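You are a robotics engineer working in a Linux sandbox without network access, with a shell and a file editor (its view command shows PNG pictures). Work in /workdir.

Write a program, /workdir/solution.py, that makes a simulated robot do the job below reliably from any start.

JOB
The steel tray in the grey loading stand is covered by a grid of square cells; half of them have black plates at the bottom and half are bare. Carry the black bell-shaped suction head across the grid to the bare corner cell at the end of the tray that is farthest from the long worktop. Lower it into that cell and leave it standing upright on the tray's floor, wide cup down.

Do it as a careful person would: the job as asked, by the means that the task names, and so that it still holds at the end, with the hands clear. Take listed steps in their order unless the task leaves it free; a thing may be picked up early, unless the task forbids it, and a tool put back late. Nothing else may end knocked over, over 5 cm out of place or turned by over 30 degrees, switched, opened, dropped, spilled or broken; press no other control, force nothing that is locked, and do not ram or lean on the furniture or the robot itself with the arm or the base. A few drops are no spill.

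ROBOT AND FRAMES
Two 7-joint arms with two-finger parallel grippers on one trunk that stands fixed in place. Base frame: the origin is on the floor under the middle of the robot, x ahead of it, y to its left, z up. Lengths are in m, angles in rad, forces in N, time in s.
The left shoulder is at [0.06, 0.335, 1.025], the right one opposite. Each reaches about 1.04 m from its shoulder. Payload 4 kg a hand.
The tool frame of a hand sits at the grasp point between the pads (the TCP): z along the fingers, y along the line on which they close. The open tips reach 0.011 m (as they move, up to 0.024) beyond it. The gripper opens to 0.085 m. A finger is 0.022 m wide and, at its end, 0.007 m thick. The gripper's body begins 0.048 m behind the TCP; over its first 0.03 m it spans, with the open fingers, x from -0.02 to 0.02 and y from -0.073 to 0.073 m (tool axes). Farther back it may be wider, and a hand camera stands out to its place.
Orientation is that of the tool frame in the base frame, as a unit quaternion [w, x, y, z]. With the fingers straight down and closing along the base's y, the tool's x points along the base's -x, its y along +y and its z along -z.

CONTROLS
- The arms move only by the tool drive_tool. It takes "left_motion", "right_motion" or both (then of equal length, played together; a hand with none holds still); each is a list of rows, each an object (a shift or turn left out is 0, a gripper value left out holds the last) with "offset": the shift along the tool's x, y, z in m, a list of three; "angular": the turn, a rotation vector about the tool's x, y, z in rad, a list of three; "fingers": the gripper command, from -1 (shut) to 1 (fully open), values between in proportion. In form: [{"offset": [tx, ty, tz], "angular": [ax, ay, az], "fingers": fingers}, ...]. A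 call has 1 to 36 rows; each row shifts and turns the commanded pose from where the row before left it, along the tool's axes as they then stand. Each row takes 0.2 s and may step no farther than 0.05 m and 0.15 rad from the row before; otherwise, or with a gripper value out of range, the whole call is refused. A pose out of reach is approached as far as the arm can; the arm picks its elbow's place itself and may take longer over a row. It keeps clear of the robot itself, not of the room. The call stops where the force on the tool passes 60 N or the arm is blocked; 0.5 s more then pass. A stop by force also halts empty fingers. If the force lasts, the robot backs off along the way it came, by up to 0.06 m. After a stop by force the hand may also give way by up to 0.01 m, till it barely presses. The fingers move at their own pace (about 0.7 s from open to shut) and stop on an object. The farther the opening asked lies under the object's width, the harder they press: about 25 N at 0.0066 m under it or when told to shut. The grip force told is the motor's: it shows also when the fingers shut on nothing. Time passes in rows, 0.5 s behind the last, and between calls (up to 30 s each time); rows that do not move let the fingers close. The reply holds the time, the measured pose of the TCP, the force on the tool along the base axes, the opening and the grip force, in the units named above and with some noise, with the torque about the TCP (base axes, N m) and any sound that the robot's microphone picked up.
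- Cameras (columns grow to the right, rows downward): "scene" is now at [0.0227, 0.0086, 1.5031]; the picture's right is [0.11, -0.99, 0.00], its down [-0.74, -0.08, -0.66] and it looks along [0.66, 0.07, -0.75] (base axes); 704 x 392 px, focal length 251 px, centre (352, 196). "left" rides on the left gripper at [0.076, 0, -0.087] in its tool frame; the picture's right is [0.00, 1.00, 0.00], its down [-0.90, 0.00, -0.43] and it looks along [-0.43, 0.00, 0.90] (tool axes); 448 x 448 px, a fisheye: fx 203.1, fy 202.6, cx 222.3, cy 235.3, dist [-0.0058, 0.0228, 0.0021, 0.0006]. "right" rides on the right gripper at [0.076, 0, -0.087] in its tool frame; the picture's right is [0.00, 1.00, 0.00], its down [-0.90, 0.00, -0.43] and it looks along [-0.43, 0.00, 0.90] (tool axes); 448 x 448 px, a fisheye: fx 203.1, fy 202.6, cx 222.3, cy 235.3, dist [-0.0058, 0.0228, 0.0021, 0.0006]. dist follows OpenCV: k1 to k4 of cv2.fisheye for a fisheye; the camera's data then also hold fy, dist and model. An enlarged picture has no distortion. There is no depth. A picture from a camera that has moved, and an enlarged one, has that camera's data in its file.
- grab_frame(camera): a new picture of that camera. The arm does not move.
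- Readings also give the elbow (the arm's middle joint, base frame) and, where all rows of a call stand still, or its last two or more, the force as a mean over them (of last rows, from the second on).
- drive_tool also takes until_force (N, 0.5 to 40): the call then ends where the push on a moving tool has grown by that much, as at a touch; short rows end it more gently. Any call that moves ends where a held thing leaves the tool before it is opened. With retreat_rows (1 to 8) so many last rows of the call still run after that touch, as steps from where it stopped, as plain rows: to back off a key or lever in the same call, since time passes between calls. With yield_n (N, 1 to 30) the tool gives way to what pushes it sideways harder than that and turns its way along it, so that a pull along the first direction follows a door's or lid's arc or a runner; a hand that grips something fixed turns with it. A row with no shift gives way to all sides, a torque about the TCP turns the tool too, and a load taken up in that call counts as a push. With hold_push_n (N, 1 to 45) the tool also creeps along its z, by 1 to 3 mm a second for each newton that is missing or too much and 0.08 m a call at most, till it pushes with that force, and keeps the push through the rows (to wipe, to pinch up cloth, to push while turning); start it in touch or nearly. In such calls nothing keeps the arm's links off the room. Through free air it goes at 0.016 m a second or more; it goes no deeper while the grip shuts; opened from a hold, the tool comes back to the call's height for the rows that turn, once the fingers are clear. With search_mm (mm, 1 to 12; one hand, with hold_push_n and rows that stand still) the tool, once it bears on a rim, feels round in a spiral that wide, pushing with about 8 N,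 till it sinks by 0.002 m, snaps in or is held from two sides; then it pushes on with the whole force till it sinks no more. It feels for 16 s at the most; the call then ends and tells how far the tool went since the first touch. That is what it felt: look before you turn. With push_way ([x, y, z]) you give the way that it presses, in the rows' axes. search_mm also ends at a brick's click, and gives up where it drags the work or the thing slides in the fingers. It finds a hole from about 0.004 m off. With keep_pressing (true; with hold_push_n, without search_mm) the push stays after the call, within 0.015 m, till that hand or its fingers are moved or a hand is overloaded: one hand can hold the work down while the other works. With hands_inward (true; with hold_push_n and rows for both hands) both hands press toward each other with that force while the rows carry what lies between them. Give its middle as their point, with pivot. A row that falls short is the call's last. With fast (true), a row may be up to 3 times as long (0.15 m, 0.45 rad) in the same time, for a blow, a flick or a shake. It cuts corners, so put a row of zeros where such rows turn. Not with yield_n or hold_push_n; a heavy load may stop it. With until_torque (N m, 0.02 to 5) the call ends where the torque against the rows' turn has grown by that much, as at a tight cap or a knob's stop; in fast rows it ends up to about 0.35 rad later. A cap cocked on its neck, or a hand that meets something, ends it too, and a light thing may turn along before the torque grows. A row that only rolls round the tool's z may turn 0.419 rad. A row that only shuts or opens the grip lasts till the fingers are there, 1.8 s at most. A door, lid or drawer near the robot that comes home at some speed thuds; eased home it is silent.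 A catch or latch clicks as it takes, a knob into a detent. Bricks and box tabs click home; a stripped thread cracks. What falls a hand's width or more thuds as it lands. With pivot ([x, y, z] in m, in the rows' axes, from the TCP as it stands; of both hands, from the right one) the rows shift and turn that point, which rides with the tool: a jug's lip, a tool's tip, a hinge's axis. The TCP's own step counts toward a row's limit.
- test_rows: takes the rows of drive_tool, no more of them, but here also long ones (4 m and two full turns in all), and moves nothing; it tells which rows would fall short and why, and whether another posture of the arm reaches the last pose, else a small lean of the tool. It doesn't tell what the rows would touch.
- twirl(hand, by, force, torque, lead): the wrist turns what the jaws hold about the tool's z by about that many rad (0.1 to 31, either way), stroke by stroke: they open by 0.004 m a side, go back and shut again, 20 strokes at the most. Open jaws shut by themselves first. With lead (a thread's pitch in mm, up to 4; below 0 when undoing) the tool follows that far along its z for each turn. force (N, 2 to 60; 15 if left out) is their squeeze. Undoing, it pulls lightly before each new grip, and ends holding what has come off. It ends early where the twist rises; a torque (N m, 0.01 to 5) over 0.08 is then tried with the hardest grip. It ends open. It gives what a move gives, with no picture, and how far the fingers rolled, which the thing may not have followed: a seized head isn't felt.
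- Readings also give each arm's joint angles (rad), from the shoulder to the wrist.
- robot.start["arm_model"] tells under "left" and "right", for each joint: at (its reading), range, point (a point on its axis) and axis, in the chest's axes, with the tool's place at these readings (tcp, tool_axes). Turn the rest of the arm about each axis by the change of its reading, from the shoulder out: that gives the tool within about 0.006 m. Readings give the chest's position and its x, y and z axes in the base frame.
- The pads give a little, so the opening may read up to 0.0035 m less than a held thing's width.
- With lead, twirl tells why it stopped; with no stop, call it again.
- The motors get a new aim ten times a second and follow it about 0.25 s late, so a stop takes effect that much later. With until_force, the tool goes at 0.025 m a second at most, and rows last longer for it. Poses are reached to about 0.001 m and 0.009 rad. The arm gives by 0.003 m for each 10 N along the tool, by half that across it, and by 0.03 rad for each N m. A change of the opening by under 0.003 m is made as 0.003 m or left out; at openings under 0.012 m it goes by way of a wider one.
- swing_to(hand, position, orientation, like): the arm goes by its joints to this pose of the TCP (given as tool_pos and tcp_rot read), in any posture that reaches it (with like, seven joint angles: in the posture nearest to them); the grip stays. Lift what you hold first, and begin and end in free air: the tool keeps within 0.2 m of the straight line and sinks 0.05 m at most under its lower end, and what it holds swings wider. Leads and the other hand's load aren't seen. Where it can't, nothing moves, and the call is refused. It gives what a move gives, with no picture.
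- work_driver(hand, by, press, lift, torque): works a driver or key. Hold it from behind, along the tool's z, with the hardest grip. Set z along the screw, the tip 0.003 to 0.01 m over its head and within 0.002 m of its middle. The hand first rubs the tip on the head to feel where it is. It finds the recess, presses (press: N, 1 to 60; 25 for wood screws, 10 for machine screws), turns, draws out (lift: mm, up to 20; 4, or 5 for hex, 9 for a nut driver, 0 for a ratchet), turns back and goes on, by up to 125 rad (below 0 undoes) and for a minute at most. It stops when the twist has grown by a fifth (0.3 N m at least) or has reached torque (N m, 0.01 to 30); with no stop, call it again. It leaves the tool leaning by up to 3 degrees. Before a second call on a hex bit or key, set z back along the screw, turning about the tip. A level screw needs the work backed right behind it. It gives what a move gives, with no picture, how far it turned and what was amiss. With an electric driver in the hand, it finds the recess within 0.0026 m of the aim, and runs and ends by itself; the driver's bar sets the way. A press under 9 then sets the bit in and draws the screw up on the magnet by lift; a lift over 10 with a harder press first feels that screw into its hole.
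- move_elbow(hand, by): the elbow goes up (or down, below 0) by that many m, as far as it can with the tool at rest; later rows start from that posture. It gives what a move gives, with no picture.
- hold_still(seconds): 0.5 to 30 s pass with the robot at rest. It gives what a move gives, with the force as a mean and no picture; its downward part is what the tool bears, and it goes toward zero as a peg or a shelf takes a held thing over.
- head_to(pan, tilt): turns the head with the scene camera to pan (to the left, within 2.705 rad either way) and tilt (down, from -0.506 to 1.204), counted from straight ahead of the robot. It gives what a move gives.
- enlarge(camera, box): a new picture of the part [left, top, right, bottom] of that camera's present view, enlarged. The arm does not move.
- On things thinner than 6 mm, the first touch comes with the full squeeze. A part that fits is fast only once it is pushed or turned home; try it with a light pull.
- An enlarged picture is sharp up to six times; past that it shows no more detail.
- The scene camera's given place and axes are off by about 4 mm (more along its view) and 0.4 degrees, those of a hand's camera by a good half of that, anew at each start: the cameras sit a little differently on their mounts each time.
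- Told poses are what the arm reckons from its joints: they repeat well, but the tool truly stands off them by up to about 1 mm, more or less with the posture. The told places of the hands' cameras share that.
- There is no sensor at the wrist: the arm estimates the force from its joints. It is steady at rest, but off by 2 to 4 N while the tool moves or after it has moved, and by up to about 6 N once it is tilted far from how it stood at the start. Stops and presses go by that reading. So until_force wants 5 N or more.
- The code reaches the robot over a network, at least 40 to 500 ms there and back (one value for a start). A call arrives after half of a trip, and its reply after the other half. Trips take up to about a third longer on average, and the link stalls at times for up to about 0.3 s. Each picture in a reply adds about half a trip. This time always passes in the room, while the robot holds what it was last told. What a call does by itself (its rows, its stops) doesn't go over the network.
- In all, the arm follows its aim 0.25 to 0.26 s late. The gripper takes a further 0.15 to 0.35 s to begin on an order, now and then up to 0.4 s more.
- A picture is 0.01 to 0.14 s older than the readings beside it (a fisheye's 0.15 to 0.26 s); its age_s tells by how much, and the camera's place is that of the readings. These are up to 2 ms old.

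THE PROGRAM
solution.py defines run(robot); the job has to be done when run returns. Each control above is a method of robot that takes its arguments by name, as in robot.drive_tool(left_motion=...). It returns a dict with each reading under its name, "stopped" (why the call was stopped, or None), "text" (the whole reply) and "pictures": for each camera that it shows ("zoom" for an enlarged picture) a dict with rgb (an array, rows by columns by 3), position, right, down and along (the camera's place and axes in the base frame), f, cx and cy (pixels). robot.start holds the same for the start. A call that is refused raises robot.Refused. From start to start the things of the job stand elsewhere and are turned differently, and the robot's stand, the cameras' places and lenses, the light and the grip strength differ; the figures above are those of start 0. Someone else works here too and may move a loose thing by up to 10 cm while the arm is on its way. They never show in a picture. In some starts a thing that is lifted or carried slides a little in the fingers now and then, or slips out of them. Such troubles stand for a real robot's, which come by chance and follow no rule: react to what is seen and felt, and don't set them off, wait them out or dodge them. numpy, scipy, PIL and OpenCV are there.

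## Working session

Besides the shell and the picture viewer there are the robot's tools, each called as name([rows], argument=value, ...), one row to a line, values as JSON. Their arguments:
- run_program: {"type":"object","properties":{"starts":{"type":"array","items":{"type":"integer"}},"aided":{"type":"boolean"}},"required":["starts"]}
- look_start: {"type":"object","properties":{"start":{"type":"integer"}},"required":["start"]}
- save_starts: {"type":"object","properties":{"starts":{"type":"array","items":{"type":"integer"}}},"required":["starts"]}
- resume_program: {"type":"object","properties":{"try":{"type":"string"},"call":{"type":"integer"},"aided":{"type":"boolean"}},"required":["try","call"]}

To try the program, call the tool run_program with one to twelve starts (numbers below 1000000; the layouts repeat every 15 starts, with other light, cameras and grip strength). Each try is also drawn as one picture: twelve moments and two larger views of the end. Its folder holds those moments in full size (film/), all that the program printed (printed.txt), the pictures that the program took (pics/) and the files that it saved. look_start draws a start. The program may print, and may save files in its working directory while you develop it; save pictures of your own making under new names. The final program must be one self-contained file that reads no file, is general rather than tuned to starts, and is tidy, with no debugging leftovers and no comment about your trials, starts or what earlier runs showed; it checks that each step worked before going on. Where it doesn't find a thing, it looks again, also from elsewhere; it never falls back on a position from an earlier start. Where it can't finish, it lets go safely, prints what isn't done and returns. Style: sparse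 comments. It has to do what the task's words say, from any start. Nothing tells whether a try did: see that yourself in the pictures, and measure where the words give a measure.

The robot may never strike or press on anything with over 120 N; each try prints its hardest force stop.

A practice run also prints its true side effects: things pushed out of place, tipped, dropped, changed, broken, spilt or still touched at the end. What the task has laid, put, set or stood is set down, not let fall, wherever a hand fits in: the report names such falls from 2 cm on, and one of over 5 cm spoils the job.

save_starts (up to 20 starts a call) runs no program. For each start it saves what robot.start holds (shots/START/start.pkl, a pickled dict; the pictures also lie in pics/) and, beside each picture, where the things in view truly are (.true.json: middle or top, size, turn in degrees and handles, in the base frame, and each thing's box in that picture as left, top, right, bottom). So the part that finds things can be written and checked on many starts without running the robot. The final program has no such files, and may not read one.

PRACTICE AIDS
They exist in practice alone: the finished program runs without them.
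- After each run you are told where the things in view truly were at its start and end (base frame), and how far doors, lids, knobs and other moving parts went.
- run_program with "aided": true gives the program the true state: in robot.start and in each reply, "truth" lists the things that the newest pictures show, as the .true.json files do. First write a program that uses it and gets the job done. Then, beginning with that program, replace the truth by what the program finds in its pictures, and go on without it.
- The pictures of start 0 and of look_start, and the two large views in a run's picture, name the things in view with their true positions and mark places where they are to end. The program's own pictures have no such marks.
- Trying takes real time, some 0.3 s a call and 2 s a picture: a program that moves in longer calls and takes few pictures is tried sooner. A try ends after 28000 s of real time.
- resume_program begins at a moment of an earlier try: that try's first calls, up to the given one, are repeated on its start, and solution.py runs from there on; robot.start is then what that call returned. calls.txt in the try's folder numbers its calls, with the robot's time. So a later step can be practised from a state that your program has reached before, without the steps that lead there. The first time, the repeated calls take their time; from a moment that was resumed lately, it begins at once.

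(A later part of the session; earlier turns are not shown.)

```bash
cd /workdir && wc -l src/*.py && cat src/a_vision.py
```

```text
  449 src/a_vision.py
  176 src/b_arm.py
  500 src/c_job.py
    2 src/y_model.py
   53 src/z_dev.py
 1180 total
"""Carry the suction head across the cell grid and stand it in the bare corner cell."""
from collections import namedtuple
from copy import copy
from itertools import product

import cv2
import numpy as np
from scipy.ndimage import gaussian_filter1d, map_coordinates
from scipy.spatial.transform import Rotation

UP = np.array([0.0, 0.0, 1.0])
HANDS = ("left", "right")

# Loading stand and grid; pairs are (along the tray, across it).
STAND_Z, GRID_Z, PLATE_Z, FLOOR_Z, WORKTOP_Z = 0.860, 0.840, 0.805, 0.795, 0.870
CELLS = np.array([6, 4])
PITCH = np.array([0.066, 0.065])
OPENING = np.array([0.0578, 0.0568])
FRAME = np.array([0.448, 0.290])
WELL = np.array([0.64, 0.39])
RIM_MIDDLE, STAND_REACH = 0.272, 0.45

# Suction head: radius over height, counted from its middle towards the flange.
HALF_HEIGHT, RADIUS, FLANGE_MID, BUTTON_TOP = 0.030, 0.0283, 0.024, 0.035
SCREW_RING, SCREW_HEIGHT = 0.0205, 0.0305
PROFILE = np.array([(-0.0298, 0.0275), (-0.024, 0.0280), (-0.019, 0.0260), (-0.012, 0.0203), (-0.005, 0.0170),
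                    (0.003, 0.0145), (0.0182, 0.0125), (0.0183, RADIUS), (0.0296, RADIUS)])

# Robot.
OPEN, WRIST, STRETCH = 0.085, 0.31, 0.722
EASY_POSTURE = np.array([0.0, 0.8, -0.3, 1.0, 0.0, 0.8, 0.0])
TRAVEL_Z, CARRY_GAP = 1.02, 0.024
TILTS = np.radians(np.arange(12, 72, 5))
GAZES = ((0.0, 0.8), (-0.3, 0.75), (0.3, 0.75), (0.0, 1.0), (-0.7, 0.8), (0.7, 0.8))
NUDGES = 0.001 * np.array([(0, 0), (0, 0.7), (0, -0.7), (0, 0), (0, 1.4), (0, -1.4), (1.5, 0), (-1.5, 0), (0, 2.2), (0, -2.2)])
FOUND, SURE = 0.58, 0.72
SLIDE = np.array([[0.0012, 0.0012, 0.0025], [0.003, 0.003, 0.004]])

Pose = namedtuple("Pose", "position rotation")
Head = namedtuple("Head", "centre axis score evidence", defaults=(0, -np.inf))
Grasp = namedtuple("Grasp", "arm bearing tilt depth")


class GiveUp(Exception):
    """The job cannot be finished."""


class Mishap(Exception):
    """A step went wrong: let go, look again and go on from there."""


def unit(v):
    return v / np.linalg.norm(v, axis=-1, keepdims=True)


def heading(angle):
    return np.stack([np.cos(angle), np.sin(angle), np.zeros_like(angle)], -1)


def azimuth(v):
    return np.arctan2(v[1], v[0])


def turn(rotvec):
    return Rotation.from_rotvec(rotvec).as_matrix()


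def turn_between(a, b):
    pivot = np.cross(a, b) + [1e-12, 0, 0]
    return turn(unit(pivot) * np.arctan2(np.linalg.norm(pivot), a @ b))


def directions(count):
    """Unit vectors spread evenly over the sphere, from the top down."""
    z = np.linspace(1, -1, count)[:, None]
    return heading(np.arange(count) * 2.39996) * np.sqrt(1 - z ** 2) + z * UP


def tilt_of(axis):
    return np.degrees(np.arccos(np.clip(axis[2], -1, 1)))


def lattice(*axes):
    return np.stack(np.meshgrid(*axes, indexing="ij"), -1).reshape(-1, len(axes))


def span(half, step):
    return np.arange(-round(half / step), round(half / step) + 1) * step


def robust_step(jacobian, residual, weight, scale, prior, prior_residual):
    """One Gauss-Newton step that down-weights residuals beyond scale."""
    step = np.zeros(jacobian.shape[1])
    for widen in (3, 2, 1, 1, 1):
        miss = (residual - jacobian @ step) / (scale * widen)
        weighted = jacobian.T * weight / (1 + miss ** 2) ** 2 / scale ** 2
        step = np.linalg.solve(weighted @ jacobian + np.diag(prior ** -2),
                               weighted @ residual + prior_residual / prior ** 2)
    return step


class View:
    """A picture with its camera."""

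    def __init__(self, picture, robot_parts=()):
        self.lens = picture
        self.position = np.array(picture["position"], float)
        self.axes = unit(np.array([picture[k] for k in ("right", "down", "along")], float))
        self.rgb = np.asarray(picture["rgb"], np.float32)
        self.grey = cv2.GaussianBlur(self.rgb.mean(2), (0, 0), 0.8)
        self.clear = np.ones(self.grey.shape, np.uint8)
        if "dist" in picture:
            rows, cols = np.indices(self.grey.shape)
            self.clear[np.hypot(cols - picture["cx"], rows - picture["cy"]) > 1.1 * picture["f"]] = 0
        for part in robot_parts:
            ahead = part[unit(part - self.position) @ self.axes[2] > 0.3]
            if len(ahead) > 2:
                cv2.fillConvexPoly(self.clear, cv2.convexHull(self.project(ahead).astype(np.int32)), 0)

    def project(self, points):
        local = (points - self.position) @ self.axes.T
        lens = self.lens
        if "dist" in lens:
            off_axis = np.hypot(local[..., 0], local[..., 1]) + 1e-12
            angle = np.arctan2(off_axis, local[..., 2])
            scale = angle * np.polyval([*lens["dist"][::-1], 1], angle ** 2) / off_axis
        else:
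            scale = 1 / np.maximum(local[..., 2], 1e-6)
        return local[..., :2] * scale[..., None] * [lens["f"], lens.get("fy", lens["f"])] + [lens["cx"], lens["cy"]]

    def sample(self, points, layer=None):
        """Brightness (or another layer) at the points, and whether they are in view."""
        pixels = self.project(points) - 0.5
        at = [pixels[..., 1], pixels[..., 0]]
        values = map_coordinates(self.grey if layer is None else layer, at, order=1)
        return values, map_coordinates(self.clear, at, order=0) > 0

    def edges(self, points, normals, reach, dark_inside=False):
        """Distance along each normal to the strongest edge, and a weight from 0 to 1."""
        steps = np.linspace(-reach, reach, 33)
        values, seen = self.sample(points[:, None] + steps[:, None] * normals[:, None])
        slope = gaussian_filter1d(values, 1.0, axis=1, order=1, mode="nearest")
        if dark_inside:
            best = (slope / (np.maximum.accumulate(values, 1) + 60)).argmax(1)
        else:
            slope = abs(slope)
            best = slope.argmax(1)
        rows, k = np.arange(len(points)), np.clip(best, 2, 30)
        before, peak, after = (slope[rows, k + i] for i in (-1, 0, 1))
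        between = np.clip(0.5 * (before - after) / np.minimum(before - 2 * peak + after, -1e-6), -1, 1)
        contrast = np.ptp(values, axis=1) * (peak > 0)
        return steps[k] + between * reach / 16, np.clip((contrast - 6) / 25, 0, 1) * seen.all(1) * (best == k)

    def shifted(self, offset, rotvec=(0, 0, 0), about=(0, 0, 0)):
        view = copy(self)
        view.position = about + turn(rotvec) @ (self.position - about) + offset
        view.axes = self.axes @ turn(rotvec).T
        return view


def cell_offset(index):
    return (np.asarray(index) - (CELLS - 1) / 2) * PITCH


def cell_edges(count):
    """Points on the edges of all openings, with normals pointing into the bars."""
    centres = cell_offset(lattice(*map(range, CELLS)))
    points, normals = [], []
    for normal in np.array([(1, 0), (-1, 0), (0, 1), (0, -1)]):
        for along in np.linspace(-0.8, 0.8, count):
            points.append(centres + (normal + along * normal[::-1]) * OPENING / 2)
            normals.append(np.tile(normal, (len(centres), 1)))
    return np.vstack(points), np.vstack(normals)


class Grid:
    """Where the cell grid lies."""

    def __init__(self, centre, yaw):
        self.centre, self.yaw = np.array([centre[0], centre[1], GRID_Z]), yaw
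        self.axes = heading(np.array([yaw, yaw + np.pi / 2]))

    def point(self, offset, z=GRID_Z):
        return self.centre + np.asarray(offset) @ self.axes + (z - GRID_Z) * UP

    def cell(self, index, z=GRID_Z):
        return self.point(cell_offset(index), z)

    def offset(self, point):
        return (point - self.centre) @ self.axes.T

    def index(self, point):
        return self.offset(point) / PITCH + (CELLS - 1) / 2

    def crossing(self, point):
        """Index of the crossing of two bars that is nearest to the point."""
        return np.clip(np.floor(self.index(point)), 0, CELLS - 2) + 0.5

    def covers(self, point):
        return (abs(self.offset(point)) < FRAME / 2).all()

    def ground(self, points):
        return np.where((abs(self.offset(points)) < WELL / 2).all(-1), GRID_Z, STAND_Z)


def match_grid(view, around, reach, yaws, step=0.002):
    """Best match of the pattern of cell edges, and its score."""
    points, normals = cell_edges(30)
    half = np.round(FRAME / 2 / step).astype(int)
    pattern = np.zeros(2 * half + 1, np.float32)
    pattern[tuple((np.round(points / step).astype(int) + half).T)] = abs(normals) @ [1, -1]
    pattern = cv2.GaussianBlur(pattern, (0, 0), 0.5) / abs(pattern).sum()
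    along, across = (span(h * step + reach, step) for h in half)
    offsets = lattice(along, across).reshape(len(along), len(across), 2)
    matches = []
    for yaw in yaws:
        trial = Grid(around, yaw)
        flat, seen = view.sample(trial.point(offsets))
        da, db = (g ** 2 for g in np.gradient(flat))
        direction = (da - db) / (da + db + 9) * cv2.erode(seen.astype(np.uint8), None)
        scores = cv2.matchTemplate(direction.astype(np.float32), pattern, cv2.TM_CCORR)
        corner = np.unravel_index(scores.argmax(), scores.shape)
        matches.append((Grid(trial.point(offsets[tuple(corner + half)]), yaw), scores.max()))
    return max(matches, key=lambda match: match[1])


def grid_error(view, grid):
    """Shift and turn of the grid as the view sees it, or None if too little of it shows."""
    matches = []
    for rise in span(0.012, 0.003):
        match, score = match_grid(view.shifted(-rise * UP), grid.centre, 0.02, [grid.yaw])
        matches.append((score, match.centre - grid.centre + rise * UP))
    coarse = max(matches, key=lambda match: match[0])[1]
    view = view.shifted(-coarse)
    points, normals = cell_edges(9)
    points, normals = grid.point(points), normals @ grid.axes
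    rays = points - view.position
    slant = (normals * rays).sum(1) / -rays[:, 2]
    gradient = normals + slant[:, None] * UP
    jacobian = np.hstack([gradient, np.cross(points - grid.centre, gradient)])
    # A far edge also shows the plate's inner wall, which blurs it.
    trust = 1 / (1 + (np.maximum(slant, 0) / 0.1) ** 2) / (1 + slant ** 2)
    total, prior = np.zeros(6), np.array([0.003, 0.003, 0.002, 0.001, 0.001, 0.01])
    for reach in (0.005, 0.003, 0.002, 0.002):
        found, weight = view.edges(points, normals, reach)
        step = robust_step(jacobian, found, weight * trust, reach / 4, prior, -total)
        view = view.shifted(-step[:3], -step[3:], grid.centre)
        total += step
    support = (weight * (abs(found) < 0.0007) * (slant < 0.1)) @ abs(normals @ grid.axes.T)
    return total + np.r_[coarse, 0, 0, 0] if support.min() > 8 else None


def registered(view, grid):
    """The view with its camera corrected to see the cell edges where the grid has them, in a list; or no view."""
    error = grid_error(view, grid)
    return [] if error is None else [view.shifted(-error[:3], -error[3:], grid.centre)]


def inside_head(points, axis):
    height = points @ axis
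    radius = np.interp(height, *PROFILE.T, left=0, right=0)
    return (points ** 2).sum(-1) - height ** 2 < radius ** 2 - 1e-9


def outline(eye, axis):
    """Points and outward normals of the head's outline as seen from eye, both from its middle."""
    eye_height = eye @ axis
    out = unit(eye - eye_height * axis + 1e-7 * np.cross(axis, [0.6, 0.8, 0.1]))
    side, eye_radius = np.cross(axis, out), eye @ out
    samples = []
    for ring, low, high in ((0, -1.571, 0), (1, 0, 0.5), (-2, -1.571, 0), (-1, 0, 1.571)):
        height, radius = PROFILE[ring]
        around = np.linspace(-np.pi, np.pi, 48, endpoint=False)
        slant = np.arctan((eye_radius * np.cos(around) - radius) / (height - eye_height + 1e-9))
        samples += [(height, radius, a, s) for a, s in zip(around, slant) if low <= s <= high]
    for height in np.arange(-0.028, 0.03, 0.0035):
        below, radius, above = np.interp(height + span(1e-4, 1e-4), *PROFILE.T)
        slant = np.arctan((below - above) / 2e-4)
        cosine = (radius + np.tan(slant) * (height - eye_height)) / max(eye_radius, 1e-9)
        if abs(cosine) < 1:
            samples += [(height, radius, way * np.arccos(cosine), slant) for way in (1, -1)]
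    height, radius, around, slant = np.array(samples).T[:, :, None]
    radial = np.cos(around) * out + np.sin(around) * side
    points, normals = height * axis + radius * radial, np.cos(slant) * radial + np.sin(slant) * axis
    rays = (points + 0.0007 * normals)[:, None] + span(0.07, 0.002)[:, None] * unit(points - eye)[:, None]
    free = ~inside_head(rays, axis).any(1)
    return points[free], normals[free]


def darkness(values):
    return np.clip((175 - values) / 80, 0, 1)


def screw_marks(view, centres, axis):
    """For each centre: how clearly each of the four screws shows, whether it should, and where it is."""
    spokes = heading(np.arange(48) * np.pi / 24) @ turn_between(UP, axis).T
    tops = centres[:, None] + SCREW_HEIGHT * axis
    (ring, seen), (inner, _) = (view.sample(tops + radius * spokes) for radius in (SCREW_RING, SCREW_RING - 0.0065))
    ground = np.maximum.reduce([np.roll(ring, 3, 1), np.roll(ring, -3, 1), inner])
    facing = np.clip(5 * (unit(view.position - tops) @ axis - 0.3), 0, 1)
    marks = np.clip((ring - ground) / (0.3 * ground + 15), 0, 1) * darkness(ground) * facing
    best = marks.reshape(-1, 4, 12).sum(1).argmax(1)[:, None] + 12 * np.arange(4)
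    rows = np.arange(len(centres))[:, None]
    return marks[rows, best], seen[rows, best] * facing, SCREW_HEIGHT * axis + SCREW_RING * spokes[best]


def head_scores(views, centres, axis, band, stride=1):
    """For each of these neighbouring centres: the share of outline and screws that shows, and hits less misses."""
    hits = tests = 0
    for view in views:
        points, normals = (part[::stride] for part in outline(view.position - centres.mean(0), axis))
        core = (points + np.outer(points @ axis * 0.8, axis)) / 2
        (inner, _), (outer, seen), (middle, _) = (
            view.sample(centres[:, None] + p) for p in (points - band * normals, points + band * normals, core))
        seen &= centres[:, 2:] + points[:, 2] > GRID_Z - 0.002
        dark = darkness(np.maximum(inner, middle))
        contrast = np.clip((outer - inner) / (0.5 * inner + 15), 0, 1) * dark
        # Against the black plates no outline is to be expected.
        expected = np.maximum(contrast, 1 - 0.75 * dark * (outer < 65))
        marks, due, _ = screw_marks(view, centres, axis)
        hits += (contrast * seen).mean(1) + 0.5 * marks.mean(1)
        tests += (expected * seen).mean(1) + 0.5 * np.maximum(marks, due).mean(1)
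    return hits / (np.maximum(tests, 0.4 + 0.25 * len(views)) + 0.1), hits - 0.5 * (tests - hits)


def screw_rows(view, centre, axis):
    """Rows of (direction, point, residual, weight) for the screws that show."""
    marks, _, places = (part[0] for part in screw_marks(view, centre[None], axis))
    disc = lattice(span(0.0048, 0.0006), span(0.0048, 0.0006), [0])
    disc = disc[np.linalg.norm(disc, axis=1) < 0.0047] @ turn_between(UP, axis).T
    rows = []
    for mark, place in zip(marks, places):
        spot = centre + place
        for _ in range(4):
            values, _ = view.sample(spot + disc)
            bright = np.clip((values - values.min()) / (np.ptp(values) + 1) - 0.3, 1e-6, 0.3)
            spot = spot + bright @ disc / bright.sum()
        ray = unit(spot - view.position)
        for way in turn_between(UP, ray).T[:2]:
            rows.append([*way, *place, (spot - centre - place) @ way, 4 * (mark > 0.7)])
    return rows


def outline_rows(view, centre, axis, reach):
    points, normals = outline(view.position - centre, axis)
    found, weight = view.edges(centre + points, normals, reach, dark_inside=True)
    bloom = 0.45 * np.linalg.norm(view.position - centre) / view.lens["f"]
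    return np.c_[normals, points, found + bloom, weight * (centre[2] + points[:, 2] > GRID_Z - 0.002)]


def likeliest(heads):
    return max(heads, key=lambda head: head.evidence)


def rank_heads(views, centres, axes, band):
    """For each axis the best of these centres, best first."""
    best = [Head(centres[0], axis) for axis in axes]
    for view in views:
        probes = centres + np.maximum(GRID_Z + 0.012 - centres[:, 2:], 0) * UP
        values, seen = view.sample(probes[:, None] + 0.013 * heading(np.arange(6.0)))
        centres = centres[np.where(seen, darkness(values), 1).mean(1) > 0.6]
    if len(centres):
        size = max(0.04, 0.25 * min(np.linalg.norm(view.position - centres.mean(0)) for view in views))
        tiles = np.round((centres - centres.mean(0)) / size) @ [1, 1e2, 1e4]
        for tile in np.unique(tiles):
            group = centres[tiles == tile]
            for i, axis in enumerate(axes):
                scores, evidence = head_scores(views, group, axis, band, stride=2)
                k = evidence.argmax()
                best[i] = likeliest([best[i], Head(group[k], axis, scores[k], evidence[k])])
    return sorted(best, key=lambda head: -head.evidence)


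def fit_head(views, head, rise=1e-6, tip=1e-6):
    """Refine a pose on the outline and the screws; rise and tip say how unsure its height and axis are."""
    centre, axis = head.centre, head.axis
    total, prior = np.zeros(7), np.array([0.005, 0.005, rise, tip, tip, tip, 1.0])
    for reach in (0.005, 0.004, 0.003, 0.002, 0.002):
        rows = np.vstack([np.vstack([outline_rows(view, centre, axis, reach), screw_rows(view, centre, axis)])
                          for view in views])
        levers = np.cross(rows[:, 3:6], rows[:, :3])
        step = robust_step(np.c_[rows[:, :3], levers, levers @ axis], rows[:, 6], rows[:, 7], reach / 3, prior, -total)
        centre, axis, total = centre + step[:3], turn(step[3:6]) @ axis, total + step
    return Head(centre, axis, *np.ravel(head_scores(views, centre[None], axis, 0.002)))


def best_fit(views, ranked):
    return likeliest(fit_head(views, head, 0.005, 0.3) for head in ranked[:5])


def find_standing(views, grid, around, reach):
    """The head, supposing that it stands on the stand, on the bars or in a cell."""
    spots = around * [1, 1, 0] + lattice(span(reach, 0.003), span(reach, 0.003), [HALF_HEIGHT])
    index = grid.index(spots)
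    in_cell = spots[(abs(index - np.clip(np.round(index), 0, CELLS - 1)) < 0.2).all(1)]
    centres = [spots + grid.ground(spots)[:, None] * UP, in_cell + PLATE_Z * UP, in_cell + FLOOR_Z * UP]
    return fit_head(views, rank_heads(views, np.vstack(centres), [UP], 0.0025)[0])


def find_any_pose(views, around, reach):
    def centres(middle, half, step):
        heights = GRID_Z + np.arange(-0.014, 0.055, step)
        return middle * [1, 1, 0] + lattice(span(half, step), span(half, step), heights)

    def closer(head):
        axes = directions(200)
        spots = head.centre + lattice(*[span(0.006, 0.003)] * 3)
        return rank_heads(views, spots, axes[axes @ head.axis > 0.9], 0.003)[0]

    rough = rank_heads(views, centres(around, reach, 0.01), directions(20)[:10], 0.006)[0]
    ranked = rank_heads(views, centres(rough.centre, 0.048, 0.006), directions(60), 0.005)
    return best_fit(views, [closer(head) for head in ranked[:5]])


def find_grid(view, around):
    grid, _ = match_grid(view, around, 0.24, np.radians(np.arange(0, 180, 2)), step=0.003)
    return match_grid(view, grid.centre, 0.01, grid.yaw + np.radians(span(2, 0.25)))


def goal_index(view, grid):
    """The corner cell on the bare side, at the end away from the worktop; None if that doesn't show."""
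    def median(along, across, z, layer=None):
        values, seen = view.sample(grid.point(lattice(along, across), z), layer)
        return np.median(values[seen]) if seen.mean() > 0.25 else np.nan

    floors = [median(span(0.15, 0.005), side * np.arange(0.01, 0.09, 0.005), PLATE_Z) for side in (-1, 1)]
    # The worktop has the stand's grey; beyond the free end one sees the floor.
    tint = (view.rgb[..., 2] - view.rgb[..., 0]) / (view.grey + 10)
    stand = median(span(0.25, 0.01), [-RIM_MIDDLE, RIM_MIDDLE], STAND_Z, tint)
    ends = [abs(median(end * np.arange(0.47, 0.65, 0.01), span(0.12, 0.01), WORKTOP_Z, tint) - stand)
            for end in (-1, 1)]
    if np.ptp(floors) > 25 and np.ptp(ends) > 0.04:
        return np.array([np.argmax(ends), np.argmax(floors)]) * (CELLS - 1)
    return None


def gripper_parts(width, margin=0.0):
    """Corner points of the hand's convex parts, in the tool frame."""
    half = width / 2
    boxes = [((-0.02, 0.02), (-0.04, 0.04), (-0.1, -0.062)), ((-0.045, 0.045), (-0.05, 0.05), (-0.32, -0.095)),
             ((0.05, 0.095), (-0.025, 0.025), (-0.14, -0.095))]
    for side in (1, -1):
        boxes += [((-0.011, 0.011), sorted((side * half, side * (half + 0.008))), (-0.022, fingertip(width))),
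                  ((-0.016, 0.016), sorted((side * (half + 0.004), side * (half + 0.03))), (-0.075, -0.022))]
    return [lattice(*(np.array(box) + [-margin, margin])) for box in boxes]


def fingertip(width):
    return np.interp(width, (0, 0.056, 0.085), (0.024, 0.020, 0.011))
```

```bash
cd /workdir && cat src/b_arm.py
```

```text
def lean(bearing, tilt):
    """Tool axes with the fingers pointing down and, by tilt, towards bearing; the camera rides on top."""
    ahead = heading(bearing)
    x, z = np.cos(tilt) * ahead + np.sin(tilt) * UP, np.sin(tilt) * ahead - np.cos(tilt) * UP
    return np.c_[x, np.cross(z, x), z]


class Arm:
    def __init__(self, robot, readings, name):
        self.robot, self.readings, self.name = robot, readings, name
        self.model = {key: np.array(value) for key, value in readings["arm_model"][name].items()}
        self.chest = np.array(readings["chest position"])
        self.shoulder = self.forward(self.model["at"])[1][1]
        self.aim = self.pose

    def read(self, key):
        return np.array(self.readings[f"{self.name}_{key}"], float)

    @property
    def pose(self):
        return Pose(self.read("tool_pos"), Rotation.from_quat(np.roll(self.read("tcp_rot"), -1)).as_matrix())

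    @property
    def width(self):
        return float(self.read("gripper_width"))

    @property
    def miss(self):
        """From where the tool was sent to where it is."""
        return self.pose.position - self.aim.position

    @property
    def is_holding(self):
        return abs(self.width - 2 * RADIUS) < 0.003

    def bearing(self, point):
        return azimuth(point - self.shoulder)

    def steered(self, rotation, point, share):
        """The rotation turned about the vertical, by a share of the way to facing the point."""
        twist = self.bearing(point) - azimuth(np.cross(UP, rotation[:, 1]))
        return turn(share * ((twist + np.pi) % (2 * np.pi) - np.pi) * UP) @ rotation

    def parts(self):
        """Corner points of the convex parts of hand and arm."""
        position, rotation = self.pose
        cube = lattice(*[(-0.045, 0.045)] * 3)
        joints = self.shoulder, self.read("elbow"), position - WRIST * rotation[:, 2]
        links = [np.vstack([a + cube, (a + b) / 2 + cube, b + cube]) for a, b in zip(joints, joints[1:])]
        return links + [position + part @ rotation.T for part in gripper_parts(self.width, 0.002)]

    def forward(self, joints):
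        rotation, shift, points, axes = np.eye(3), self.chest, [], []
        steps = turn(self.model["axis"] * (joints - self.model["at"])[:, None])
        for point, axis, step in zip(self.model["point"], self.model["axis"], steps):
            points.append(shift + rotation @ point)
            axes.append(rotation @ axis)
            shift, rotation = shift + rotation @ (point - step @ point), rotation @ step
        tool = Pose(shift + rotation @ self.model["tcp"], rotation @ self.model["tool_axes"].T)
        return tool, np.array(points), np.array(axes)

    def posture(self, pose, joints=EASY_POSTURE):
        """Joint angles near these that reach the pose with room to spare, or None."""
        if not 0.3 < np.linalg.norm(pose.position - WRIST * pose.rotation[:, 2] - self.shoulder) < STRETCH:
            return None
        low, high = self.model["range"].T
        for _ in range(40):
            tool, points, axes = self.forward(joints)
            miss = np.r_[3 * (pose.position - tool.position),
                         Rotation.from_matrix(pose.rotation @ tool.rotation.T).as_rotvec()]
            if np.linalg.norm(miss) < 0.003:
                return joints if points[3, 2] > STAND_Z + 0.2 else None
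            jacobian = np.c_[3 * np.cross(axes, tool.position - points), axes].T
            step = jacobian.T @ np.linalg.solve(jacobian @ jacobian.T + 0.003 * np.eye(6), miss)
            joints = np.clip(joints + step / max(1, abs(step).max() / 0.3), low + 0.12, high - 0.12)
        return None

    def drive(self, rows, **options):
        self.readings.update(self.robot.drive_tool(**{f"{self.name}_motion": rows}, **options))
        return self.readings["stopped"]

    def grip(self, width):
        if self.drive([{"fingers": finger_command(width)}]):
            self.aim = self.pose

    def move(self, position, rotation=None, step=0.02, width=None, **options):
        """Go there in a straight line; gives why the move was stopped, if it was."""
        start, axes = self.aim
        rotation = axes if rotation is None else rotation
        way, spin = position - start, Rotation.from_matrix(axes.T @ rotation).as_rotvec()
        count = min(36, 1 + int(max(np.linalg.norm(way) / step, np.linalg.norm(spin) / 0.12) - 1e-6))
        rows = [{"offset": (way @ axes @ turn(spin * i / count) / count).tolist(), "angular": (spin / count).tolist()}
                for i in range(count)]
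        if width is not None:
            rows[0]["fingers"] = finger_command(width)
        self.drive(rows, **options)
        return self.arrive(Pose(position, rotation))

    def arrive(self, pose):
        """Keep track of the pose that the next rows start from; gives what kept the arm from this one."""
        self.aim = self.pose if self.readings["stopped"] else pose
        if np.linalg.norm(self.miss) > 0.015:
            return "the arm fell short"
        return self.readings["stopped"]

    def settle(self):
        """Count further moves from where the tool hangs, so that they make up for sag and drift."""
        position, rotation = self.pose
        self.aim = Pose(position - max(0, self.miss[2]) * UP, rotation)

    def go(self, position, rotation=None, **options):
        stopped = self.move(position, rotation, **options)
        if stopped:
            raise Mishap(stopped)

    def feel(self, way, step=0.003):
        """Go that way in small steps; if something holds the tool back, ease off and give True."""
        start, miss = self.aim.position, self.miss
        for share in np.linspace(0, 1, 1 + int(np.ceil(np.linalg.norm(way) / step)))[1:]:
            if self.move(start + share * way, step=step):
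                return True
            if (miss - self.miss) @ unit(way) > 0.0022:
                self.move(self.aim.position + 0.7 * (self.miss - miss))
                return True
        return False

    def let_go(self):
        if self.width < 2 * RADIUS + 0.006:
            self.grip(2 * RADIUS + 0.008)
        self.grip(OPEN)

    def rise(self):
        if self.aim.position[2] < TRAVEL_Z - 0.07:
            self.move(self.aim.position + 0.055 * UP)

    def swing(self, pose):
        """Go to a pose with an empty hand, by way of free air."""
        self.rise()
        position = self.aim.position
        if position[2] < TRAVEL_Z - 0.01:
            self.move(position * [1, 1, 0] + TRAVEL_Z * UP - 0.06 * heading(self.bearing(position)))
        rise = max(0, TRAVEL_Z - pose.position[2])
        above = pose._replace(position=pose.position + rise * (UP - heading(self.bearing(pose.position))))
        joints = self.posture(above)
        try:
            self.readings.update(self.robot.swing_to(
                hand=self.name, position=above.position.tolist(),
                orientation=np.roll(Rotation.from_matrix(pose.rotation).as_quat(), 1).tolist(),
                like=(EASY_POSTURE if joints is None else joints).tolist()))
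            stopped = self.arrive(above)
        except self.robot.Refused:
            stopped = self.move(*above)
        if stopped:
            raise Mishap(stopped)
        if rise:
            self.go(pose.position)

    def watch(self, point):
        bearing = self.bearing(point)
        pose = Pose(point * [1, 1, 0] - 0.22 * heading(bearing) + TRAVEL_Z * UP, lean(bearing, 0.5))
        if self.posture(pose) is None:
            self.rest()
        else:
            self.swing(pose)

    def rest(self):
        side = np.sign(self.shoulder[1])
        pose = Pose(np.array([0.46, 0.47 * side, 1.17]), lean(-0.7 * side, 0.6))
        if np.linalg.norm(self.aim.position - pose.position) > 0.02:
            self.swing(pose)


def finger_command(width):
    return float(np.clip(2 * width / OPEN - 1, -1, 1))
```

```bash
cd /workdir && cat src/c_job.py
```

```text
def grasp_pose(head, bearing, tilt, depth, hover=0):
    """Pads across the flange, from the very fingertips (depth 0) to the whole pad (1), or hovering over it."""
    rotation = turn_between(UP, head.axis) @ lean(bearing, tilt)
    shallow = np.array([-0.007 * np.sin(tilt), 0, 0.015])
    deep = min(0.012, 0.008 / np.sin(tilt)) * np.array([np.sin(tilt), 0, -np.cos(tilt)])
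    flange = shallow + depth * (deep - shallow)
    height = hover * (0.03 + 0.025 * depth + 0.02 * np.hypot(*head.axis[:2]))
    away = height * unit(UP - rotation[2, 1] * rotation[:, 1])
    return Pose(flange_of(head) - rotation @ flange + away, rotation)


def flange_of(head):
    return head.centre + FLANGE_MID * head.axis


def foot_of(head):
    return head.centre - HALF_HEIGHT * head.axis


def lowest(head):
    return head.centre[2] - HALF_HEIGHT * abs(head.axis[2]) - RADIUS * np.hypot(*head.axis[:2])


def is_standing(head):
    return tilt_of(head.axis) < 5


class Job:
    def __init__(self, robot):
        self.robot, self.readings = robot, dict(robot.start)
        self.arms = [Arm(robot, self.readings, name) for name in HANDS]
        self.grid = self.goal = self.head = None
        self.held = self.mark = None

    def other(self, arm):
        return self.arms[1 - self.arms.index(arm)]

    # Looking

    def view(self, picture):
        return View(picture, [part for arm in self.arms for part in arm.parts()])

    def frame(self, camera):
        return self.view(self.robot.grab_frame(camera=camera)["pictures"][camera])

    def close_up(self, camera, wide, point, radius):
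        corners = wide.project(point + radius * directions(30))
        size = wide.grey.shape[::-1]
        low = np.clip(corners.min(0), 0, np.subtract(size, 40))
        box = np.r_[low, np.clip(corners.max(0), low + 40, size)].astype(int)
        return self.view(self.robot.enlarge(camera=camera, box=box.tolist())["pictures"]["zoom"])

    def working_view(self, arm):
        """A picture from the working hand; the grid is taken to lie where this camera sees it."""
        view = self.frame(arm.name)
        error = grid_error(view, self.grid)
        if error is None:
            return view
        self.grid = Grid(self.grid.centre + error[:3], self.grid.yaw + error[5])
        return view.shifted(-error[2] * UP)

    def side_views(self, cameras, point, reach):
        """Close-ups round the point that take in enough of the grid to be lined up on it."""
        anchor = self.grid.cell(self.grid.crossing(point))
        middle, radius = (point + anchor) / 2, np.linalg.norm(point - anchor) / 2 + reach + 0.06
        close_ups = [self.close_up(camera, self.frame(camera), middle, radius) for camera in cameras]
        return [view for close_up in close_ups for view in registered(close_up, self.grid)]

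    def survey(self):
        for arm in self.arms:
            arm.rest()
        for pan, tilt in GAZES:
            self.readings.update(self.robot.head_to(pan=pan, tilt=tilt))
            wide = self.frame("scene")
            middle = wide.position + wide.axes[2] * (GRID_Z - wide.position[2]) / wide.axes[2, 2] + 0.1 * heading(pan)
            view = self.close_up("scene", wide, middle, 0.37)
            grid, score = find_grid(view, middle)
            goal = goal_index(wide, grid)
            if score > 0.55 and goal is not None:
                self.grid, self.goal = grid, goal
                return find_standing(registered(view, grid) or [view], grid, grid.centre, STAND_REACH)
        raise GiveUp("the cell grid or its bare corner was not found")

    def judge(self, views, around, reach):
        """The head's pose in these views, or None."""
        if not views:
            return None
        standing = find_standing(views, self.grid, around, reach)
        head = fit_head(views, standing, 0.005, 0.3)
        if head.score < SURE or not is_standing(head):
            if len(views) < 3:
                return None
            head = likeliest([head, find_any_pose(views, around, reach)])
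        if is_standing(head) and np.linalg.norm(head.centre - standing.centre) < 0.006:
            head = standing._replace(axis=UP, score=head.score)
        return head if head.score > FOUND else None

    def find_head(self, arm=None):
        """Look where the head was last, then with both hands, then over the whole stand."""
        near, cameras = self.head.centre, ("scene", *HANDS)
        head = arm and self.judge([self.working_view(arm)] + self.side_views(["scene"], near, 0.04), near, 0.04)
        if not head:
            for watcher in self.arms:
                watcher.watch(near)
            head = self.judge(self.side_views(cameras, near, 0.14), near, 0.15)
        for pan, tilt in GAZES[:3]:
            if not head:
                for watcher in self.arms:
                    watcher.rest()
                self.readings.update(self.robot.head_to(pan=pan, tilt=tilt))
                head = self.judge(self.side_views(cameras, self.grid.centre, 0.34), self.grid.centre, STAND_REACH)
        if not head:
            raise GiveUp("the suction head was not found")
        self.head = head

    def track(self, arm):
        """Find the head again with the hand's own camera; gives how far it is from where it was."""
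        view, before = self.working_view(arm), self.head
        spots = before.centre + lattice(span(0.12, 0.003), span(0.12, 0.003), [0])
        head = fit_head([view], rank_heads([view], spots, [before.axis], 0.0025)[0])
        if head.score < FOUND:
            raise Mishap("the head is not where it was")
        self.head = head
        return np.linalg.norm(head.centre - before.centre)

    # Planning

    def staging(self):
        return self.grid.crossing(self.grid.cell(self.goal))

    def off_goal(self):
        return abs(self.grid.offset(foot_of(self.head)) - cell_offset(self.goal)).max()

    def stands_at(self, height):
        return is_standing(self.head) and abs(lowest(self.head) - height) < 0.003

    def headroom(self):
        """How far the cup can rise before it comes to the grid from below."""
        return GRID_Z - 0.012 - foot_of(self.head)[2] - RADIUS * np.hypot(*self.head.axis[:2])

    def safe_spot(self, point):
        """The nearest place where the head can be stood: the stand's rim or a crossing of bars."""
        along, across = self.grid.offset(point)
        if abs(across) > WELL[1] / 2:
            return self.grid.point([min(max(along, -0.2), 0.2), np.sign(across) * RIM_MIDDLE], STAND_Z)
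        return self.grid.cell(self.grid.crossing(point))

    def route(self, start):
        """Ground points on the way to the crossing beside the goal, along the rim and the bars."""
        spot, end = self.safe_spot(start), self.staging()
        points = [spot]
        if spot[2] > GRID_Z:
            (along, across), last = self.grid.offset(spot), cell_offset(end)[0]
            stops = np.linspace(along, last, 2 + int(abs(last - along) / 0.09))[1:]
            points = [self.grid.point([stop, across], STAND_Z) for stop in stops]
            points.append(self.grid.point([last, np.sign(across) * FRAME[1] / 2], STAND_Z - 0.005))
            points.append(self.safe_spot(points[-1]))
        index = self.grid.crossing(points[-1])
        for way in (0, 1):
            while index[way] != end[way]:
                index[way] += np.sign(end[way] - index[way])
                points.append(self.grid.cell(index))
        return points

    def clearance(self, pose):
        points = np.vstack(gripper_parts(2 * RADIUS) + gripper_parts(OPEN)) @ pose.rotation.T + pose.position
        return (points[:, 2] - self.grid.ground(points)).min()

    def can_stand(self, arm, spot, tilt, depth):
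        ending = Head(spot + HALF_HEIGHT * UP, UP), arm.bearing(spot), tilt, depth
        return self.clearance(grasp_pose(*ending)) > 0.001 and arm.posture(grasp_pose(*ending, hover=1)) is not None

    def grasps(self, arm, tilt, depth):
        """The ways of taking the head like that, each with how awkward it is."""
        for twist in np.radians(np.arange(-180, 180, 15)):
            grasp = Grasp(arm, arm.bearing(self.head.centre) + twist, tilt, depth)
            pose = grasp_pose(self.head, *grasp[1:])
            roll = abs(pose.rotation[2, 1])
            if roll < 0.5 and self.clearance(pose) > 0.001:
                joints = arm.posture(grasp_pose(self.head, *grasp[1:], hover=1))
                if joints is not None:
                    straight_wrist = max(0, 0.35 - abs(joints[5]))
                    yield tilt - depth + roll + 0.1 * abs(twist) + 0.25 * abs(joints[6]) + 2 * straight_wrist, grasp

    def plan(self, destination, depths):
        """The most upright grasp from which a hand can stand the head at the destination."""
        floor, plans = self.grid.cell(self.goal, FLOOR_Z), []
        for arm in self.arms:
            # One hand should see the job through, so that the head is not left alone on the bars.
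            last_tilt = next((tilt for tilt in TILTS if self.can_stand(arm, floor, tilt, 0)), np.pi / 2)
            handicap = 0.8 * last_tilt + 0.8 * (np.linalg.norm(arm.pose.position - self.head.centre) > 0.08)
            for tilt, depth in product(TILTS, depths):
                if self.can_stand(arm, destination, tilt, depth):
                    plans += [(cost + handicap, grasp) for cost, grasp in self.grasps(arm, tilt, depth)]
        if not plans:
            raise GiveUp("no hand can take the suction head as it lies")
        return min(plans, key=lambda plan: plan[0])[1]

    def next_step(self):
        """The next grasp and what to do with it."""
        floor = self.grid.cell(self.goal, FLOOR_Z)
        if self.headroom() > 0 and self.off_goal() < 0.033:
            return self.plan(floor, [0]), self.seat
        if self.stands_at(GRID_Z) and self.off_goal() < 0.052:
            return self.plan(floor, [0]), self.insert
        if self.stands_at(GRID_Z) or self.stands_at(STAND_Z):
            return self.plan(self.grid.cell(self.staging()), [1]), self.carry
        return self.plan(self.safe_spot(self.head.centre), [0, 0.3, 0.6, 1]), self.rescue

    # Taking hold

    def approach(self, grasp):
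        """Bring the open fingers round the flange, following the head if it is moved."""
        arm = grasp.arm

        def at(hover):
            return grasp_pose(self.head, *grasp[1:], hover)

        way = (at(0).position - arm.pose.position) @ arm.pose.rotation
        aligned = arm.pose.rotation[:, 1] @ at(0).rotation[:, 1] > 0.8
        hovering = not (aligned and is_standing(self.head) and (abs(way) < [0.04, 0.01, 0.04]).all())
        if hovering and not (aligned and np.linalg.norm(arm.pose.position - at(1).position) < 0.06):
            arm.swing(at(1))
            self.track(arm)
        for _ in range(12):
            if arm.posture(at(0.5)) is None:
                raise Mishap("the head is out of this hand's reach")
            arm.aim = arm.pose
            stopped = arm.move(*at(1)) if hovering else arm.move(*at(0), step=0.01, until_force=8)
            moved = self.track(arm)
            if not hovering and (stopped or moved > 0.008):
                arm.go(arm.aim.position + at(1).position - at(0).position)
                hovering = True
            elif moved < 0.003:
                if not hovering:
                    return at(0)
                hovering = False
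        raise Mishap("the fingers did not get round the head")

    def pick(self, grasp):
        arm = grasp.arm
        for _ in range(4):
            pose = self.approach(grasp)
            may_stick = is_standing(self.head) and not self.stands_at(GRID_Z)
            arm.go(pose.position - may_stick * np.clip(self.clearance(pose) - 0.001, 0, 0.004) * UP)
            arm.grip(2 * RADIUS + 0.005)
            if not may_stick:
                arm.grip(0)
                self.check_grip(arm)
                if is_standing(self.head):
                    return self.measure(arm, self.head)
                return self.measure(arm, self.head, 0.004, 0.1, from_side=True)
            if self.pluck(arm, 0.002 + 0.0012 * grasp.depth):
                return self.measure(arm, self.head._replace(centre=self.head.centre + 0.012 * UP), 0.004, 0.01)
            arm.let_go()
            if self.track(arm) < 0.004:
                self.vent(arm)
        raise Mishap("the cup keeps sticking")

    def pluck(self, arm, step):
        """Take the head off a flat surface; gives False if the cup sticks to it."""
        # Closing fingers grow longer and would press the cup tight, so they close lightly and on the way up.
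        if arm.move(arm.aim.position + 4 * step * UP, step=step, width=2 * RADIUS - 0.0016) or arm.miss[2] < -0.003:
            return False
        arm.grip(0)
        return not arm.feel(0.0045 * UP, step=0.005) and arm.is_holding

    def vent(self, arm):
        """Break the cup's suction with the button on top of the head."""
        arm.rise()
        self.track(arm)
        arm.aim = arm.pose
        touch = self.head.centre + BUTTON_TOP * UP - arm.aim.rotation @ [-0.009, 0, fingertip(0)]
        arm.go(touch + 0.015 * UP)
        arm.grip(0)
        arm.go(touch + 0.001 * UP, step=0.005)
        arm.feel(-0.008 * UP, step=0.002)
        arm.go(touch + 0.02 * UP, step=0.005)
        arm.grip(OPEN)

    # Minding the head in the fingers

    def check_grip(self, arm):
        if not arm.is_holding:
            raise Mishap("the head is not in the fingers")

    def measure(self, arm, guess, *unsure, from_side=False):
        views = [self.working_view(arm)]
        if from_side:
            views += self.side_views(["scene", self.other(arm).name], guess.centre, 0.06)
        head = fit_head(views, guess, *unsure)
        self.hold(arm, head if head.score > FOUND else guess, views[0])

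    def hold(self, arm, head, view):
        """Note how the head sits in the hand, and where the hand's camera sees its ends."""
        position, rotation = arm.pose
        self.head, self.held = head, Head((head.centre - position) @ rotation, head.axis @ rotation)
        self.mark = self.sight(view)

    def sight(self, view):
        head = fit_head([view], self.head, 0.004, 0.1)
        ends = (head.centre + np.outer([HALF_HEIGHT, -HALF_HEIGHT], head.axis) - view.position) @ view.axes.T
        return ends if head.score > FOUND else np.full((2, 3), np.nan)

    def follow(self, arm):
        position, rotation = arm.pose
        self.head = Head(position + rotation @ self.held.centre, rotation @ self.held.axis)
        self.check_grip(arm)

    def has_slid(self, arm, suspect=False):
        """Check the head in the fingers, and measure it anew if it has moved there."""
        self.follow(arm)
        views = [self.working_view(arm)]
        if not suspect and (abs(self.sight(views[0]) - self.mark) < SLIDE).all():
            return False
        views += self.side_views([self.other(arm).name], self.head.centre, 0.08)
        rotation = arm.aim.rotation
        centres = self.head.centre + lattice(span(0.03, 0.003), [0], span(0.036, 0.003)) @ rotation.T
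        axes = turn(span(1.2, 0.1)[:, None] * rotation[:, 1]) @ self.head.axis
        head = best_fit(views, rank_heads(views, centres, axes, 0.0025))
        if head.score > FOUND:
            self.hold(arm, head, views[0])
        return True

    def is_slipping_out(self):
        sideways, _, outwards = flange_of(self.held)
        return outwards > 0.004 or sideways < -0.009

    # Moving the head

    def bring(self, arm, foot, rotation=None, **options):
        """Move so that the middle of the cup's rim comes to foot."""
        arm.settle()
        rotation = arm.aim.rotation if rotation is None else rotation
        stopped = arm.move(foot - rotation @ foot_of(self.held), rotation, **options)
        self.follow(arm)
        if stopped and "held thing" not in stopped:
            raise Mishap(stopped)

    def lift(self, arm, gap):
        """Raise the head till it hangs so far above the ground."""
        rise = self.grid.ground(self.head.centre) + gap - lowest(self.head)
        if rise > 0.002:
            self.bring(arm, foot_of(self.head) + rise * UP, step=0.008)

    def level(self, arm, foot, **options):
        """Bring the cup to foot, turning the hand so that the head hangs upright, if the arm can."""
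        if tilt_of(self.head.axis) > 3:
            upright = turn_between(self.head.axis, UP) @ arm.pose.rotation
            for share in np.linspace(0, 1, 5):
                rotation = arm.steered(upright, foot, share)
                pose = Pose(foot - rotation @ foot_of(self.held), rotation)
                if arm.posture(pose, arm.read("joint angles")) is not None and self.clearance(pose) > 0.001:
                    return self.bring(arm, foot, rotation, **options)
        return self.bring(arm, foot + (foot_of(self.head)[2] - lowest(self.head)) * UP, **options)

    def stand(self, arm, spot):
        for _ in range(4):
            aside = np.linalg.norm((self.head.centre - spot)[:2])
            gap = np.clip(aside / 4 + tilt_of(self.head.axis) / 3000, 0.005, CARRY_GAP)
            self.lift(arm, gap)
            self.level(arm, spot + gap * UP)
            if not self.has_slid(arm) and gap < 0.007:
                break
        if not arm.feel((spot[2] - lowest(self.head) - 0.012) * UP):
            raise Mishap("the head met nothing to stand on")

    def carry(self, arm):
        """Carry the head to the crossing beside the goal; a poor grip is renewed at the first safe spot."""
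        route = self.route(self.head.centre)
        self.lift(arm, CARRY_GAP)
        self.has_slid(arm)
        for done, point in enumerate(route):
            if self.is_slipping_out():
                break
            self.lift(arm, CARRY_GAP)
            if tilt_of(self.head.axis) > 5:
                self.level(arm, self.head.centre - HALF_HEIGHT * UP)
            self.bring(arm, point + CARRY_GAP * UP, arm.steered(arm.aim.rotation, route[-1], 1 / (len(route) - done)))
            self.has_slid(arm)
        self.stand(arm, self.safe_spot(self.head.centre))

    def rescue(self, arm):
        """Stand a fallen head up again."""
        if lowest(self.head) < GRID_Z and self.grid.covers(self.head.centre):
            self.leave_cell(arm)
        self.lift(arm, 0.015)
        self.has_slid(arm, suspect=True)
        self.stand(arm, self.safe_spot(self.head.centre))

    def leave_cell(self, arm):
        """Draw the head out by feel: the grid lies loose, and the cup must not hook it from below."""
        def low_end():
            return min(foot_of(self.head) + 0.004 * self.head.axis, flange_of(self.head), key=lambda end: end[2])

        cell = np.clip(np.round(self.grid.index(low_end())), 0, CELLS - 1)
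        if self.headroom() > 0:
            arm.feel(self.grid.cell(cell, low_end()[2] + self.headroom()) - low_end(), step=0.004)
        for nudge in np.vstack([NUDGES[:1], NUDGES]):
            self.follow(arm)
            blocked = arm.feel(max(GRID_Z + 0.004 - lowest(self.head), 0) * UP)
            self.has_slid(arm, suspect=True)
            if not blocked and lowest(self.head) > GRID_Z:
                return
            way = self.grid.cell(cell, low_end()[2] - 0.001) + nudge @ self.grid.axes - low_end()
            arm.feel(way * min(1, 0.008 / np.linalg.norm(way)))
        raise Mishap("the head does not come out of the cell")

    def enter_cell(self, arm):
        """Feel the cup into the cell's mouth; gives whether it went in."""
        for nudge in NUDGES:
            self.lift(arm, 0.004)
            mouth = self.grid.cell(self.goal, GRID_Z + 0.003) + nudge @ self.grid.axes
            for _ in range(3):
                self.level(arm, mouth, step=0.015)
                if np.linalg.norm((foot_of(self.head) - mouth)[:2]) < 0.0005:
                    break
            if not arm.feel(-0.009 * UP):
                return True
            arm.go(arm.aim.position + 0.004 * UP)
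            if not self.has_slid(arm):
                self.measure(arm, self.head, 0.0005, 0.05)
            elif self.headroom() > 0:
                return True
        return False

    def insert(self, arm):
        if not self.enter_cell(arm):
            return self.stand(arm, self.grid.cell(self.staging()))
        self.has_slid(arm)
        arm.move(arm.aim.position + (FLOOR_Z + 0.004 - lowest(self.head)) * UP, step=0.005, until_force=7)
        self.follow(arm)
        return self.seat(arm)

    def seat(self, arm):
        """Stand the head, which is inside the cell, in the middle of its floor."""
        if self.headroom() > 0 and (self.off_goal() > 0.003 or tilt_of(self.head.axis) > 8):
            self.level(arm, self.grid.cell(self.goal, FLOOR_Z + 0.008), step=0.003, until_force=8)
        if not arm.feel((min(FLOOR_Z - lowest(self.head), 0) - 0.012) * UP, step=0.0025):
            raise Mishap("the head did not meet the tray's floor")

    def put_down(self, arm):
        """Set down whatever the hand still holds, right where it is."""
        if arm.is_holding:
            arm.move(arm.pose.position)
            arm.feel(-0.09 * UP, step=0.004)

    # The whole job

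    def advance(self):
        """One pick, one setting down and a look at what came of it."""
        grasp, step = self.next_step()
        arm = grasp.arm
        try:
            self.other(arm).rest()
            self.pick(grasp)
            step(arm)
        except Mishap as mishap:
            print(f"Looking again: {mishap}")
            self.put_down(arm)
        arm.let_go()
        if self.headroom() > 0:
            arm.rise()
        self.find_head(arm)

    def work(self):
        self.head = self.survey()
        if self.head.score < FOUND:
            self.find_head()
        slack = 0.004
        for _ in range(20):
            if self.stands_at(FLOOR_Z) and self.off_goal() < 0.02:
                if self.off_goal() < slack:
                    return
                slack += 0.008
            self.advance()
        raise GiveUp("too many tries went wrong")

    def stand_back(self):
        for arm in self.arms:
            try:
                if arm.width < OPEN - 0.005:
                    self.put_down(arm)
                    arm.let_go()
                arm.rest()
            except (Mishap, self.robot.Refused) as reason:
                print(f"The {arm.name} hand stays where it is: {reason}")


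def run(robot):
    job = Job(robot)
    try:
        job.work()
        print("The suction head stands in the bare corner cell.")
    except (GiveUp, Mishap, robot.Refused) as reason:
        print(f"Not done, the suction head does not stand in the corner cell: {reason}")
    finally:
        job.stand_back()
```

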